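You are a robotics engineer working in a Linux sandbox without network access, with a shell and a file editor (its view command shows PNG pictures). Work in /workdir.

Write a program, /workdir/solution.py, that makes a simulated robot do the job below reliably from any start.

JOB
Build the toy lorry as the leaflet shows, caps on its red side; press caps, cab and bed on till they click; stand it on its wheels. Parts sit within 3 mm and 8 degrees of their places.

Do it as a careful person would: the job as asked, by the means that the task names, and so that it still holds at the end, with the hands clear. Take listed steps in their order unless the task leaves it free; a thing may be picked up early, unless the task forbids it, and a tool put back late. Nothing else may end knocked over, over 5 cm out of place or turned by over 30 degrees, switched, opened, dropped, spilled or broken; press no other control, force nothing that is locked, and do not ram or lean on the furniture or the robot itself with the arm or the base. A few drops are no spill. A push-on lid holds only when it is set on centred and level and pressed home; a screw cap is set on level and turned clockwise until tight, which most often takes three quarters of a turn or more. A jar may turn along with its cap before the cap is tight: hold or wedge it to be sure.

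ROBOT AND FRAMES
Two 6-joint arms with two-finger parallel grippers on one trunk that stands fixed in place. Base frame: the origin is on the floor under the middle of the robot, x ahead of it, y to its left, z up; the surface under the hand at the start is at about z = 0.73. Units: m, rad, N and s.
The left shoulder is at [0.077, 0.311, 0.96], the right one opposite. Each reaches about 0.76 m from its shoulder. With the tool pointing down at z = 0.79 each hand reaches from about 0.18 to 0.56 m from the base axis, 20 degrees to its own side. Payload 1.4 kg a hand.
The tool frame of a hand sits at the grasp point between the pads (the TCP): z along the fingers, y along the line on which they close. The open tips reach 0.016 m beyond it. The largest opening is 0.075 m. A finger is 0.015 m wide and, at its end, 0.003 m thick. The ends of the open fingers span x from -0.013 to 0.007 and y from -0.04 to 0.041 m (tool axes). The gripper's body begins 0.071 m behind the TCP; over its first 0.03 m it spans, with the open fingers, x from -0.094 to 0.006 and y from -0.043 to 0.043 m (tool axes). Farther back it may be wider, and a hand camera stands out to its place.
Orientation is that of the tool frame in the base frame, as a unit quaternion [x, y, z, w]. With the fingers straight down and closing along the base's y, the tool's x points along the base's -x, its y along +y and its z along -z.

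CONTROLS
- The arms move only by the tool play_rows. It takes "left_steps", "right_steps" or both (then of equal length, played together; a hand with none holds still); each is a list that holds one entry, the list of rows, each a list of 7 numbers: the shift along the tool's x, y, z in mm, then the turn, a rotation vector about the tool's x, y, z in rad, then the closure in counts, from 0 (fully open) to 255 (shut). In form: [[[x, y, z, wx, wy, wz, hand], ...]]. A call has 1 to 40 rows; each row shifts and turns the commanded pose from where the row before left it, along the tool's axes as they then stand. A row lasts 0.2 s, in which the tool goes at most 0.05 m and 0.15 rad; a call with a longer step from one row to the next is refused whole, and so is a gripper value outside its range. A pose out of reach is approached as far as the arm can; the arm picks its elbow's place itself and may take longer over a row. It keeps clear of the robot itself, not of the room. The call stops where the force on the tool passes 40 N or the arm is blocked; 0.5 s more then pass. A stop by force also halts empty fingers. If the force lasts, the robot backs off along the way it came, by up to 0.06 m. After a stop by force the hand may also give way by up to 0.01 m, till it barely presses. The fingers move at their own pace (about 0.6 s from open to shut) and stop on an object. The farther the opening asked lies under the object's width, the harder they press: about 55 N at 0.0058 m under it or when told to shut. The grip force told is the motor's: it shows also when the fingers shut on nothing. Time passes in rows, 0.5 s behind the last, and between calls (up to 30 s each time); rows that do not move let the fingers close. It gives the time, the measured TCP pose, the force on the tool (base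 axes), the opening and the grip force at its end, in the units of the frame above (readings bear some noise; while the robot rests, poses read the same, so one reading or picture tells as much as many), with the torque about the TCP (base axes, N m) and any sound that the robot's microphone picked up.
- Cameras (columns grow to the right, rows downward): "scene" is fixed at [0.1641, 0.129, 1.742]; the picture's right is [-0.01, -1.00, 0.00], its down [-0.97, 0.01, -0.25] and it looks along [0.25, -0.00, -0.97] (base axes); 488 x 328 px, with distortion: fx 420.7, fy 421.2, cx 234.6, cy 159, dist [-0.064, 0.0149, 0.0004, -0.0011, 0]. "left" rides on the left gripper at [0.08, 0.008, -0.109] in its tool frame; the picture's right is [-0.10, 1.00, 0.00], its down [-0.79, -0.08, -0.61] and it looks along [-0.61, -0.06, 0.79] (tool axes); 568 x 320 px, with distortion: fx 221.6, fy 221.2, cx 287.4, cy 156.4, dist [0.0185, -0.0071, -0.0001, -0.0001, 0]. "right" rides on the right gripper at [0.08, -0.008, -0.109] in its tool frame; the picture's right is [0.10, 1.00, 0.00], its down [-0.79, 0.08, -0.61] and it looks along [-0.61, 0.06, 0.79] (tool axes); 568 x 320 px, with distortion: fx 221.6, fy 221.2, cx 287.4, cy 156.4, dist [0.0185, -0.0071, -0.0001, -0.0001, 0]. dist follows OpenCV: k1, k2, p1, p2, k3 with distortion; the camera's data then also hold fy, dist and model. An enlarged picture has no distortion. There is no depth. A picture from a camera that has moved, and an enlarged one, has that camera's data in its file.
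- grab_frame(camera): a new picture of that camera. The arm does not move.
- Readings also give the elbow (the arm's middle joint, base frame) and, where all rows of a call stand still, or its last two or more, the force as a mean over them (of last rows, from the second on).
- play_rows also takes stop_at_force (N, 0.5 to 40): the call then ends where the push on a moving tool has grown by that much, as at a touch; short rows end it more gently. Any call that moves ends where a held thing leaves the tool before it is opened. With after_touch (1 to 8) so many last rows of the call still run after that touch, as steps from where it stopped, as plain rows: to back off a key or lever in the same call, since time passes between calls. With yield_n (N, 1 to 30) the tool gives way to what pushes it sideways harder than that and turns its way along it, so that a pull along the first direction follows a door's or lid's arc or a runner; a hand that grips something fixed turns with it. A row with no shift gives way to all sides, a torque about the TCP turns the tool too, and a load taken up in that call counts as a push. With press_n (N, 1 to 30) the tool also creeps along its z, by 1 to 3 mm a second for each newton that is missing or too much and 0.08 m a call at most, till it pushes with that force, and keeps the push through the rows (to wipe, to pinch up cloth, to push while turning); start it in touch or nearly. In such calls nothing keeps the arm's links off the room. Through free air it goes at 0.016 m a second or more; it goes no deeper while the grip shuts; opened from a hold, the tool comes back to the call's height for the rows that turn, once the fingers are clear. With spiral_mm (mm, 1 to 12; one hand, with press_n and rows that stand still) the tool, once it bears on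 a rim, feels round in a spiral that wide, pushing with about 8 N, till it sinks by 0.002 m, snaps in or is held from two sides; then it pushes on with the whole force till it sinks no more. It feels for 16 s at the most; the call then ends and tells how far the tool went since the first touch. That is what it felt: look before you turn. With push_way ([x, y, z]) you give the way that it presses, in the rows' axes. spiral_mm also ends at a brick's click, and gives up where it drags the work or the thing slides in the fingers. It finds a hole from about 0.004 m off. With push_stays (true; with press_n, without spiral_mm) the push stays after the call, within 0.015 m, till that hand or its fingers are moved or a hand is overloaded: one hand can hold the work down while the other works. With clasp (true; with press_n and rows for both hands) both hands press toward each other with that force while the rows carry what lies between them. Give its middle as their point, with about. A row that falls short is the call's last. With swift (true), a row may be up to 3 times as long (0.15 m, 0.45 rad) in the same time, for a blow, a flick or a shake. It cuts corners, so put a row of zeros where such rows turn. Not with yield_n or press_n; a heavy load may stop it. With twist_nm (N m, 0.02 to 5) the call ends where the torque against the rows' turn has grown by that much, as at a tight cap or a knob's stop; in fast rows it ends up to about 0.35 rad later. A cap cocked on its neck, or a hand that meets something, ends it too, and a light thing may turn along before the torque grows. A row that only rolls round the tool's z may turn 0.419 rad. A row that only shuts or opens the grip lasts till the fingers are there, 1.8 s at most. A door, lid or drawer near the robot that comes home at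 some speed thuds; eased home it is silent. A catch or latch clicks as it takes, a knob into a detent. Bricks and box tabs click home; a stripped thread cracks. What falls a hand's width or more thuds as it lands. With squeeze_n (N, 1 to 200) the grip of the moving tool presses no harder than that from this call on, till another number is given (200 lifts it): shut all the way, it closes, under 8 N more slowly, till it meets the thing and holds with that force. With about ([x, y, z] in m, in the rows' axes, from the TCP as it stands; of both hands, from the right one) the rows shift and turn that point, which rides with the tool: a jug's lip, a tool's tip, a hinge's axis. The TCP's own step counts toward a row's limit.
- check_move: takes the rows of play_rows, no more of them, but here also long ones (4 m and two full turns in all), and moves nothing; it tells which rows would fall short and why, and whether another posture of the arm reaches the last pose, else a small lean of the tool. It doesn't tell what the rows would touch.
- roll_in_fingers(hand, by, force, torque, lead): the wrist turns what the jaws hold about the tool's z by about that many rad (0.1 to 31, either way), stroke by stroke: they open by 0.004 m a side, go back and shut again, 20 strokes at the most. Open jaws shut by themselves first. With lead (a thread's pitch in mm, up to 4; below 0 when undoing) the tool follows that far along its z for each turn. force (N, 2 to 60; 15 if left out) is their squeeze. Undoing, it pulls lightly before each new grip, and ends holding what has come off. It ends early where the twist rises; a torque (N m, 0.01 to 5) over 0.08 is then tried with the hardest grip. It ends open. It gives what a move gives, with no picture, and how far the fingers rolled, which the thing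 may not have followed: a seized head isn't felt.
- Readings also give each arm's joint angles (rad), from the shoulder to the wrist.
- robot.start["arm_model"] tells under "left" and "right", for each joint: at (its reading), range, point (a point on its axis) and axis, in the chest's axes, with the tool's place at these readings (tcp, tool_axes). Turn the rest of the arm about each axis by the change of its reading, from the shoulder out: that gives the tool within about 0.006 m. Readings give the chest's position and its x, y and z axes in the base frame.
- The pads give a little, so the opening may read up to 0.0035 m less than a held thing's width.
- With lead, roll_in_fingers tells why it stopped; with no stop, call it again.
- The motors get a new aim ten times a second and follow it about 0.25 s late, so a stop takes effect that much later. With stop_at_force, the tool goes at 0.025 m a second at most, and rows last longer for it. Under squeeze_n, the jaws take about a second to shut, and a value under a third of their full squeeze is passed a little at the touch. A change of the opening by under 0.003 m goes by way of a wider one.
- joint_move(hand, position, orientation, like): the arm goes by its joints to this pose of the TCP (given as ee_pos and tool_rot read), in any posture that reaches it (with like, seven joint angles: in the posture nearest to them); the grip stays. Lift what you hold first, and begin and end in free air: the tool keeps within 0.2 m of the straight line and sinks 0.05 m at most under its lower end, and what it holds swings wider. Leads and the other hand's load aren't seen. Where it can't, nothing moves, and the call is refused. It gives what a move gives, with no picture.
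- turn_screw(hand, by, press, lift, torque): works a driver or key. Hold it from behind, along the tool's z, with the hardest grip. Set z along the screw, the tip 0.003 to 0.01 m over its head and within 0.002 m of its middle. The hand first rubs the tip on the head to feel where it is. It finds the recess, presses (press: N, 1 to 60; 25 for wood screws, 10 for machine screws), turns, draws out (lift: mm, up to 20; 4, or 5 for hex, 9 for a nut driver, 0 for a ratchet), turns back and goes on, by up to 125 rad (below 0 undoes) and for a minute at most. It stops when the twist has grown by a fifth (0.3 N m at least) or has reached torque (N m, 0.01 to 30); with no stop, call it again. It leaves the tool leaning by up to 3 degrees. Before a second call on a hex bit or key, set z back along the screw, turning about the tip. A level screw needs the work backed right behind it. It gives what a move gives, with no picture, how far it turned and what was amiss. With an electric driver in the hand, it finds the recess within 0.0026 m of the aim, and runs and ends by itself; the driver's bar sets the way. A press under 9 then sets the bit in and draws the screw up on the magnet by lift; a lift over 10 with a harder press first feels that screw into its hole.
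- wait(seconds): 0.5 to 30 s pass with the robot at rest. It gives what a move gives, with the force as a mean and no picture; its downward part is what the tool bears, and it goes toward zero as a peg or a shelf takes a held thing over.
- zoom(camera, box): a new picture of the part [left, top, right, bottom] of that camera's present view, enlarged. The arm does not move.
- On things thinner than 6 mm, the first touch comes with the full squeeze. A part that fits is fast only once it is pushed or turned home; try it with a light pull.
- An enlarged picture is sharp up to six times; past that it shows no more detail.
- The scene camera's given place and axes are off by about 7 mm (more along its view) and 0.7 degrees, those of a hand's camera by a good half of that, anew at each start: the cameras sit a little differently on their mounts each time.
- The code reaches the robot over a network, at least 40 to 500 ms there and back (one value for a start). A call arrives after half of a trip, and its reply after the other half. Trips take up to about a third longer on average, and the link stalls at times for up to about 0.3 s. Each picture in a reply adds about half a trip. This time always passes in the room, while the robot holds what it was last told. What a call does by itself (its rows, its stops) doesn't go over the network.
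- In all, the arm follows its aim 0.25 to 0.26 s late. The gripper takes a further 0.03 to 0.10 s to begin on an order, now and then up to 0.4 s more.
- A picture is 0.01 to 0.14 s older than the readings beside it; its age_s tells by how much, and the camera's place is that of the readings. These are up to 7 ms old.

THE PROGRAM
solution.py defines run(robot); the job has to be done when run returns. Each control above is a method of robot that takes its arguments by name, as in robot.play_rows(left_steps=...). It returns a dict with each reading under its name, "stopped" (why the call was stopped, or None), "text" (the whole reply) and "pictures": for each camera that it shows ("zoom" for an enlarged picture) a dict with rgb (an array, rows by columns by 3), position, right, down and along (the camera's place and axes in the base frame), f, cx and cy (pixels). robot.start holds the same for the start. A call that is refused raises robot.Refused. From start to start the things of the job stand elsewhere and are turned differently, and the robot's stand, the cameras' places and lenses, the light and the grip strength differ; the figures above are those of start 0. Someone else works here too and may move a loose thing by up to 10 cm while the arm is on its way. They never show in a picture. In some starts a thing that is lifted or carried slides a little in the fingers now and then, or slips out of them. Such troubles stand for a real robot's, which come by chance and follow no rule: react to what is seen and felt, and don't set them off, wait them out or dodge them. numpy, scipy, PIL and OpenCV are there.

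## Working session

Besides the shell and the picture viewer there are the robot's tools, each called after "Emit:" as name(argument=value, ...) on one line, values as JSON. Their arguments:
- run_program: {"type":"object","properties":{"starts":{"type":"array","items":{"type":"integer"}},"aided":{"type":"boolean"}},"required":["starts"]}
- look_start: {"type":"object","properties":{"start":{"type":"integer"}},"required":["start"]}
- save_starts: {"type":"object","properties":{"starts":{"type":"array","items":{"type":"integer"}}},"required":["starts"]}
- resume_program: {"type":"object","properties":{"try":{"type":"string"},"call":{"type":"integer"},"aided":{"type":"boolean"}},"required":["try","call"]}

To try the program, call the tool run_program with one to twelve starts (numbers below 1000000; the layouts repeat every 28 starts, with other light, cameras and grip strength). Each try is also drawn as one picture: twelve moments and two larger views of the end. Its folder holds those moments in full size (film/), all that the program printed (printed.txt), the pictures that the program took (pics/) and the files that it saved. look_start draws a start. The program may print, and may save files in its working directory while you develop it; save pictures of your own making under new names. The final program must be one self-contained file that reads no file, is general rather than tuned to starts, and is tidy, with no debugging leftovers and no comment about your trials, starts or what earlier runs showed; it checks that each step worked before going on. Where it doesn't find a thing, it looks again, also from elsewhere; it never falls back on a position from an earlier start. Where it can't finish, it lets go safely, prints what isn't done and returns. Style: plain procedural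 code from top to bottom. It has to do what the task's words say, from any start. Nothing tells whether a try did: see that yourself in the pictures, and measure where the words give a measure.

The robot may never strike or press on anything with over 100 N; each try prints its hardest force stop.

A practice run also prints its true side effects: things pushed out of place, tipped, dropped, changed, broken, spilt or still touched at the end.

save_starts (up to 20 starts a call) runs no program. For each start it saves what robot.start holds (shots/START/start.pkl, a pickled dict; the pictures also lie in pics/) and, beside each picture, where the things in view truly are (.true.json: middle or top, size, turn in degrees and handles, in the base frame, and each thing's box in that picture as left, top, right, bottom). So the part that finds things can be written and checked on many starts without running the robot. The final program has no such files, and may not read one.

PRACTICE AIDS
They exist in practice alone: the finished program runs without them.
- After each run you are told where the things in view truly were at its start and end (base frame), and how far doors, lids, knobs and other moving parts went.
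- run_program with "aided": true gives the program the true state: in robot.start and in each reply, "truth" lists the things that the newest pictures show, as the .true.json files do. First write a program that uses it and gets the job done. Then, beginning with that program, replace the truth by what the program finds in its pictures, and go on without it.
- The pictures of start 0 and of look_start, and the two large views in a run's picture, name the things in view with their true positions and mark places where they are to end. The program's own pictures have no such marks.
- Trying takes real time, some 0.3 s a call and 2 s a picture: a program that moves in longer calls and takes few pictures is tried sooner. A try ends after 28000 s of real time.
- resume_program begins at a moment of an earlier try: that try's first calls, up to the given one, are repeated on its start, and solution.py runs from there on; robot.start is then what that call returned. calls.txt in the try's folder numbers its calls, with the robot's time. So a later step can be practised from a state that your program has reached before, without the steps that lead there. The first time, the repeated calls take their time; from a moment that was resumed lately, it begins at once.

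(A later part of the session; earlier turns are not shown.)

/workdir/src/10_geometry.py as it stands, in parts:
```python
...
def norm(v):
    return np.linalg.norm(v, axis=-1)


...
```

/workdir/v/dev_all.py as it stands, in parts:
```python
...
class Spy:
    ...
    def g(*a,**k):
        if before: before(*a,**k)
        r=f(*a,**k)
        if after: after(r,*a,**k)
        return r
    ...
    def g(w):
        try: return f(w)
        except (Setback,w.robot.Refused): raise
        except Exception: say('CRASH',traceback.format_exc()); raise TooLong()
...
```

```bash
cd /workdir && grep -n -E 'WHEEL|"wheel"|CAB|BED|CHASSIS' solution.py | head -40; cat runs/051_start264/pics/514_zoom.json; python3 - <<'E'
from PIL import Image
import numpy as np
ims=[Image.open(f'runs/051_start264/pics/{n}_zoom.png').convert('RGB') for n in (514,547)]
print([i.size for i in ims])
out=[np.clip(255*(np.asarray(i.resize((i.width*2,i.height*2),Image.LANCZOS))/255.)**0.55,0,255).astype('uint8') for i in ims]
Image.fromarray(np.vstack(out)).save('v/toe264.png')
E
```

```text
198:CHASSIS_WIDTH, CHASSIS_DECK, AXLE_HEIGHT = 44 * MM, 18 * MM, 9 * MM
201:STACK = (("wheel", 0), ("spacer", 14), ("chassis", 28), ("spacer", 72), ("wheel", 86), ("cap", 101.5))
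202:HANG = {"wheel": 1.5 * MM, "spacer": 0.5 * MM, "cap": 0.5 * MM}
205:ON_DECK = {"cab": pose((53 * MM, 0, CHASSIS_DECK)), "bed": pose((-33 * MM, 0, CHASSIS_DECK))}
211:    "wheel": [drum(26, 0, 14, "dark"), disc(12.7, 14, "yellow")],
233:ROUND = ("wheel", "spacer", "cap", "axle")
235:HEIGHT = {"wheel": 14 * MM, "spacer": 14 * MM, "cap": 15 * MM, "chassis": 18 * MM, "cab": 50 * MM, "bed": 28 * MM}
236:WIDTH = {"wheel": 52 * MM, "spacer": 11 * MM, "cap": 12 * MM, "chassis": 44 * MM, "cab": 46 * MM, "bed": 54 * MM,
238:WEIGHT = {"wheel": 0.35, "spacer": 0, "cap": 0, "chassis": 0.85, "cab": 0.7, "bed": 0.5}
239:PARTS = {"wheel": 4, "cab": 1, "bed": 1, "chassis": 1, "cap": 2, "spacer": 4}
960:PLAINEST_FIRST = ("wheel", "jig", *LORRIES, "cab", "bed", "chassis", "axle", "cap", "spacer")
1028:    masks = {"wheel": yellow > 0.3, "cab": red + yellow < -0.14, "bed": yellow > 0.3, "chassis": wood & pale & ~dark,
1030:    any_part = masks["wheel"] | masks["cab"] | masks["chassis"] | masks["cap"] | dark
1052:    return np.vstack([s.points for s in SHAPES[kind][kind == "wheel":] if s.tone])
1162:    points = apply(M, [(x, -CHASSIS_WIDTH / 2, AXLE_HEIGHT) for x in np.linspace(-35 * MM, 35 * MM, 15)])
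1297:        notice(w, view, ("wheel", "cab", "bed", "chassis", "jig"), farthest=0.75)
1471:    return turns(kind) + [turn @ turned_over(kind) for turn in turns(kind) if kind in ("wheel", "spacer")]
1667:    red_side_up = pose((0, -AXLE_HEIGHT, JIG_TOP + height + CHASSIS_WIDTH / 2), turn_x(-np.pi / 2))
1696:    beside = (CHASSIS_WIDTH + WIDTH[thing.kind]) / 2 + SWEEP_GAP
2112:    parts = loose(w, "wheel") + loose(w, "spacer") + loose(w, "cap")
2202:    return look_for(w, chassis) and any(part.seen for part in children(w, chassis) if part.kind == "wheel")
{"position": [0.3486, -0.0655, 0.9528], "right": [-0.999, -0.0415, 0.0173], "down": [-0.0059, 0.5036, 0.8639], "along": [-0.0446, 0.8629, -0.5033], "f": 664.3, "cx": 263.4, "cy": 466.0, "age_s": 0.108}[(568, 319), (568, 319)]
```

View /workdir/v/toe264.png

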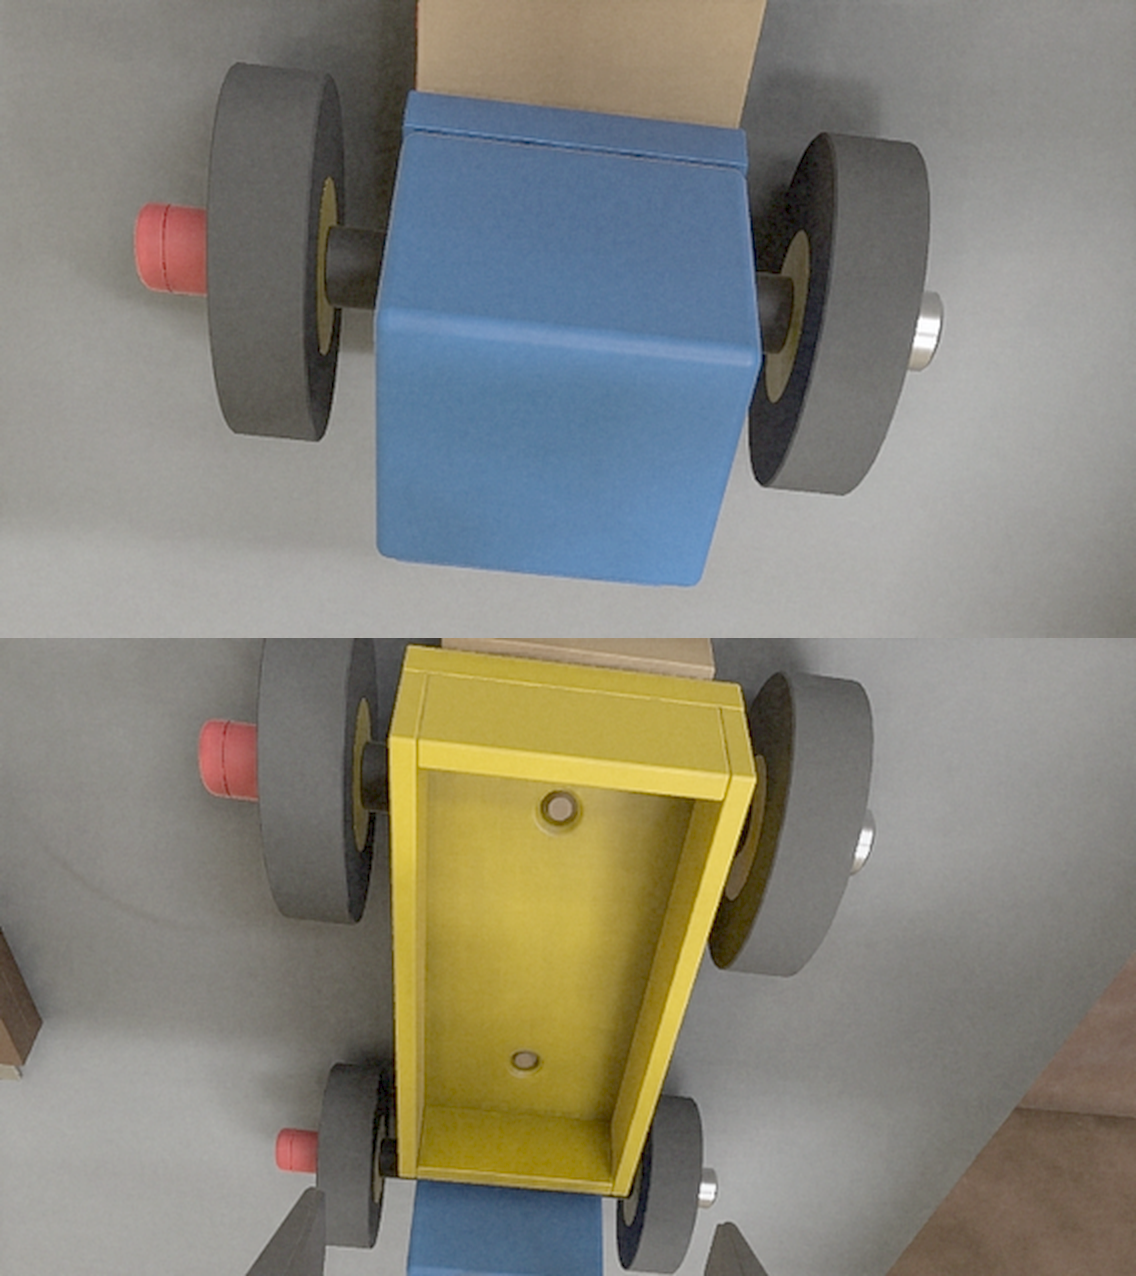

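```bash
cd /workdir && cat > v/toe.py <<'E'
import json, numpy as np, cv2
from scipy.optimize import least_squares
from scipy.ndimage import map_coordinates, gaussian_filter
def load(n):
    c=json.load(open(f'runs/051_start264/pics/{n}_zoom.json'))
    im=cv2.imread(f'runs/051_start264/pics/{n}_zoom.png')
    return c,np.array([c['right'],c['down'],c['along']]),np.array(c['position']),im
def proj(c,R,p,P):
    q=(P-p)@R.T; return np.c_[c['f']*q[:,0]/q[:,2]+c['cx'],c['f']*q[:,1]/q[:,2]+c['cy']]
def ray(c,R,uv): return np.array([(uv[0]-c['cx'])/c['f'],(uv[1]-c['cy'])/c['f'],1])@R
def onz(c,R,p,uv,z): d=ray(c,R,uv); return p+d*(z-p[2])/d[2]
def px(u,v,off=0): return np.array([(u+.5)/2-.5,(v-off+.5)/2-.5])
def rim(x,s,t):
    a=np.array([np.cos(x[3])*np.cos(x[4]),np.sin(x[3])*np.cos(x[4]),np.sin(x[4])])
    e1=np.cross([0,0,1],a); e1/=np.linalg.norm(e1); e2=np.cross(a,e1)
    return x[:3]+s*.007*a+.026*(np.outer(np.cos(t),e1)+np.outer(np.sin(t),e2))
T=np.linspace(0,2*np.pi,1440,endpoint=False)
J={514:(0,[((378,318),(380,552)),((757,362),(698,582))],{'front, cap side':(1,(237,63),(233,432),(328,73),(320,440)),'front, head side':(-1,(918,142),(845,494),(827,133),(765,486))}),
   547:(638,[((391,737),(399,1176)),((755,777),(630,1196))],{'rear, cap side':(1,None,(283,915),None,(356,922)),'rear, head side':(-1,(862,681),(795,975),(787,672),(724,968))})}
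out=[]
for n,(off,edges,wheels) in J.items():
    c,R,p,im=load(n); g=gaussian_filter(np.log(im.astype(float)+8),(.7,.7,0))
    body=np.mean([np.arctan2(*(onz(c,R,p,px(*b,off),.8)-onz(c,R,p,px(*a,off),.8))[1::-1]) for a,b in edges])
    big=np.clip(255*(cv2.resize(im,None,fx=2,fy=2,interpolation=cv2.INTER_CUBIC)/255.)**.55,0,255).astype('uint8')
    for name,(s,*corners) in wheels.items():
        if corners[0] is None: x=np.r_[onz(c,R,p,px(315,762,off),.756),body-np.pi/2,0]
        else: x=np.r_[onz(c,R,p,np.mean([px(*k,off) for k in corners],0),.756),body-np.pi/2,0]
        def corner_res(x):
            r=[]
            for face,top,bot in((s,corners[0],corners[1]),(-s,corners[2],corners[3])):
                uv=proj(c,R,p,rim(x,face,T))
                for k,i in((top,uv[:,1].argmin()),(bot,uv[:,1].argmax())):
                    if k: r+=list((uv[i]-px(*k,off))*[.3,1])
            return np.r_[r,(x[2]-.756)*200,x[4]*10,(x[3]-body+np.pi/2)*3]
        x=least_squares(corner_res,x,diff_step=1e-3,x_scale=[.001]*3+[.02]*2).x
        t=np.linspace(.05,np.pi-.05,60)+np.radians(-25)*0
        for reach in(4,3,2,1.5):
            obs=[]
            for face in(s,-s):
                P=rim(x,face,T[::12]); up=(P-x[:3])@(p-x[:3])/np.linalg.norm(p-x[:3])>.006
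                tt=T[::12][up]; uv=proj(c,R,p,rim(x,face,tt)); d=proj(c,R,p,rim(x,face,tt+.01))-uv
                nn=np.c_[d[:,1],-d[:,0]]; nn/=np.linalg.norm(nn,axis=1)[:,None]
                o=np.arange(-reach,reach+.01,.25)
                for k in range(len(tt)):
                    q=uv[k]+o[:,None]*nn[k]
                    if q[:,1].min()<1: continue
                    v=np.array([map_coordinates(g[...,ch],[q[:,1],q[:,0]],order=1) for ch in range(3)])
                    obs.append((face,tt[k],q[np.linalg.norm(np.gradient(v,axis=1),axis=0).argmax()],nn[k]))
            f=lambda x:np.r_[[(proj(c,R,p,rim(x,a,np.array([b])))[0]-q)@m for a,b,q,m in obs],corner_res(x)[:-3],(x[2]-.756)*100]
            r=least_squares(f,x,loss='soft_l1',f_scale=.5,diff_step=1e-3,x_scale=[.001]*3+[.02]*2); x=r.x
        print(f'{name:18s} toe {np.degrees(x[3]-body+np.pi/2):+.1f} deg  camber {np.degrees(x[4]):+.1f} deg  median residual {np.median(abs(r.fun)):.2f} px')
        for y,col in((x,(0,255,0)),(np.r_[x[:3],body-np.pi/2+np.radians(9),0],(0,0,255))):
            for face in(1,-1): cv2.polylines(big,[((proj(c,R,p,rim(y,face,T[::8]))*2+.5)*16).astype('int32')],True,col,1,cv2.LINE_AA,4)
    out.append(big)
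cv2.imwrite('v/toe264_fit.png',np.vstack(out))
E
python3 v/toe.py
```

```text
front, cap side    toe -0.3 deg  camber -3.7 deg  median residual 0.27 px
front, head side   toe -0.5 deg  camber -3.2 deg  median residual 0.25 px
rear, cap side     toe -1.6 deg  camber -2.1 deg  median residual 0.27 px
rear, head side    toe -1.2 deg  camber -2.7 deg  median residual 0.25 px
```

View /workdir/v/toe264_fit.png

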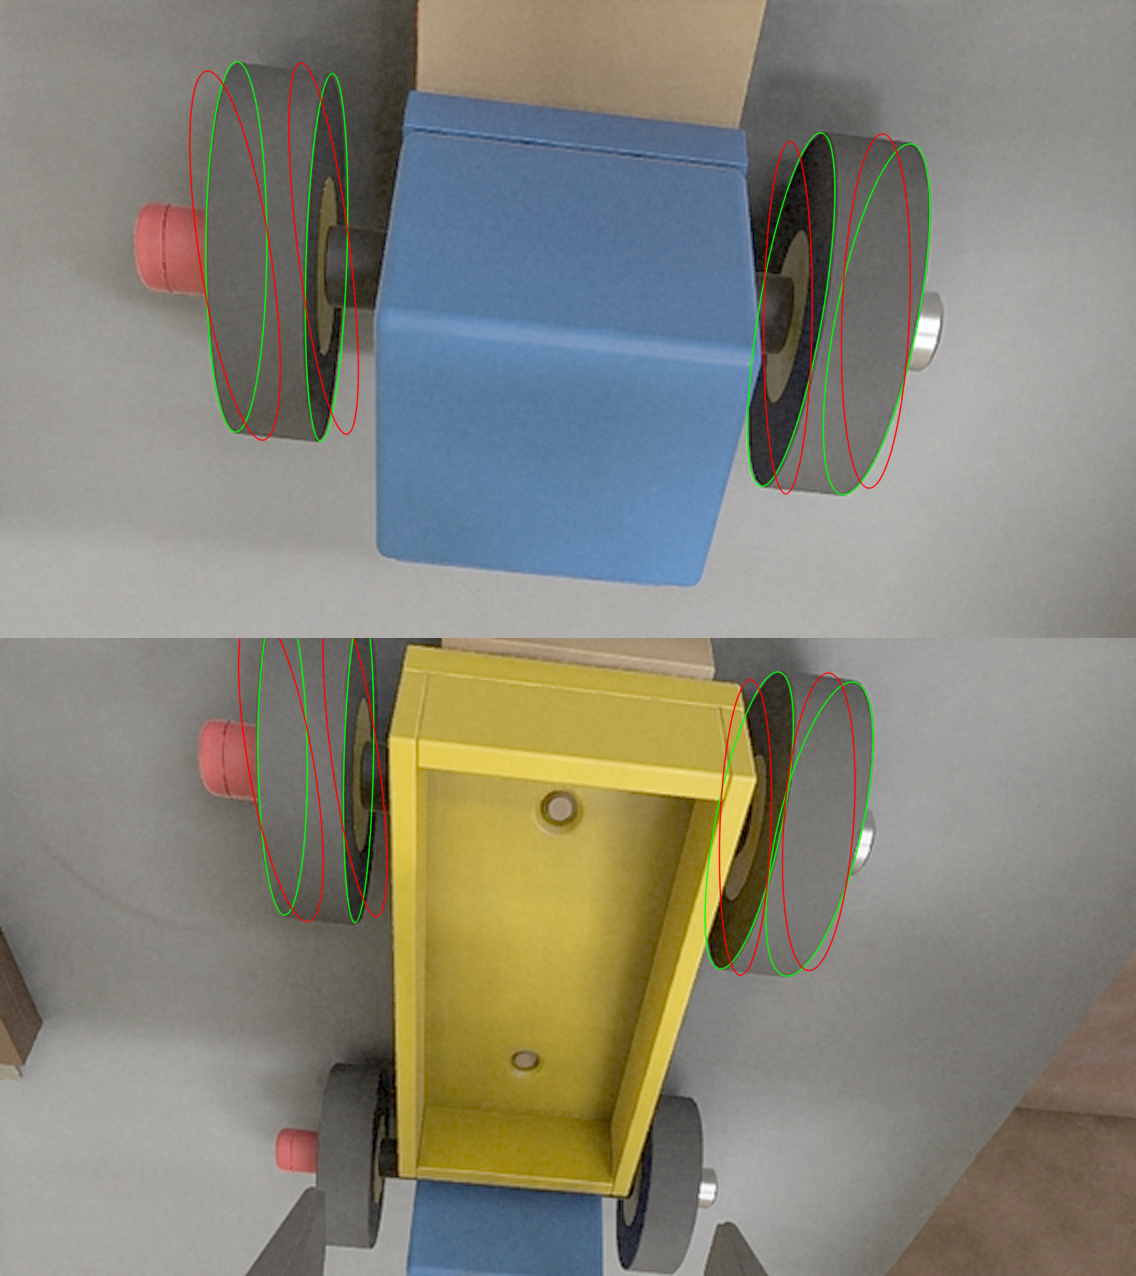

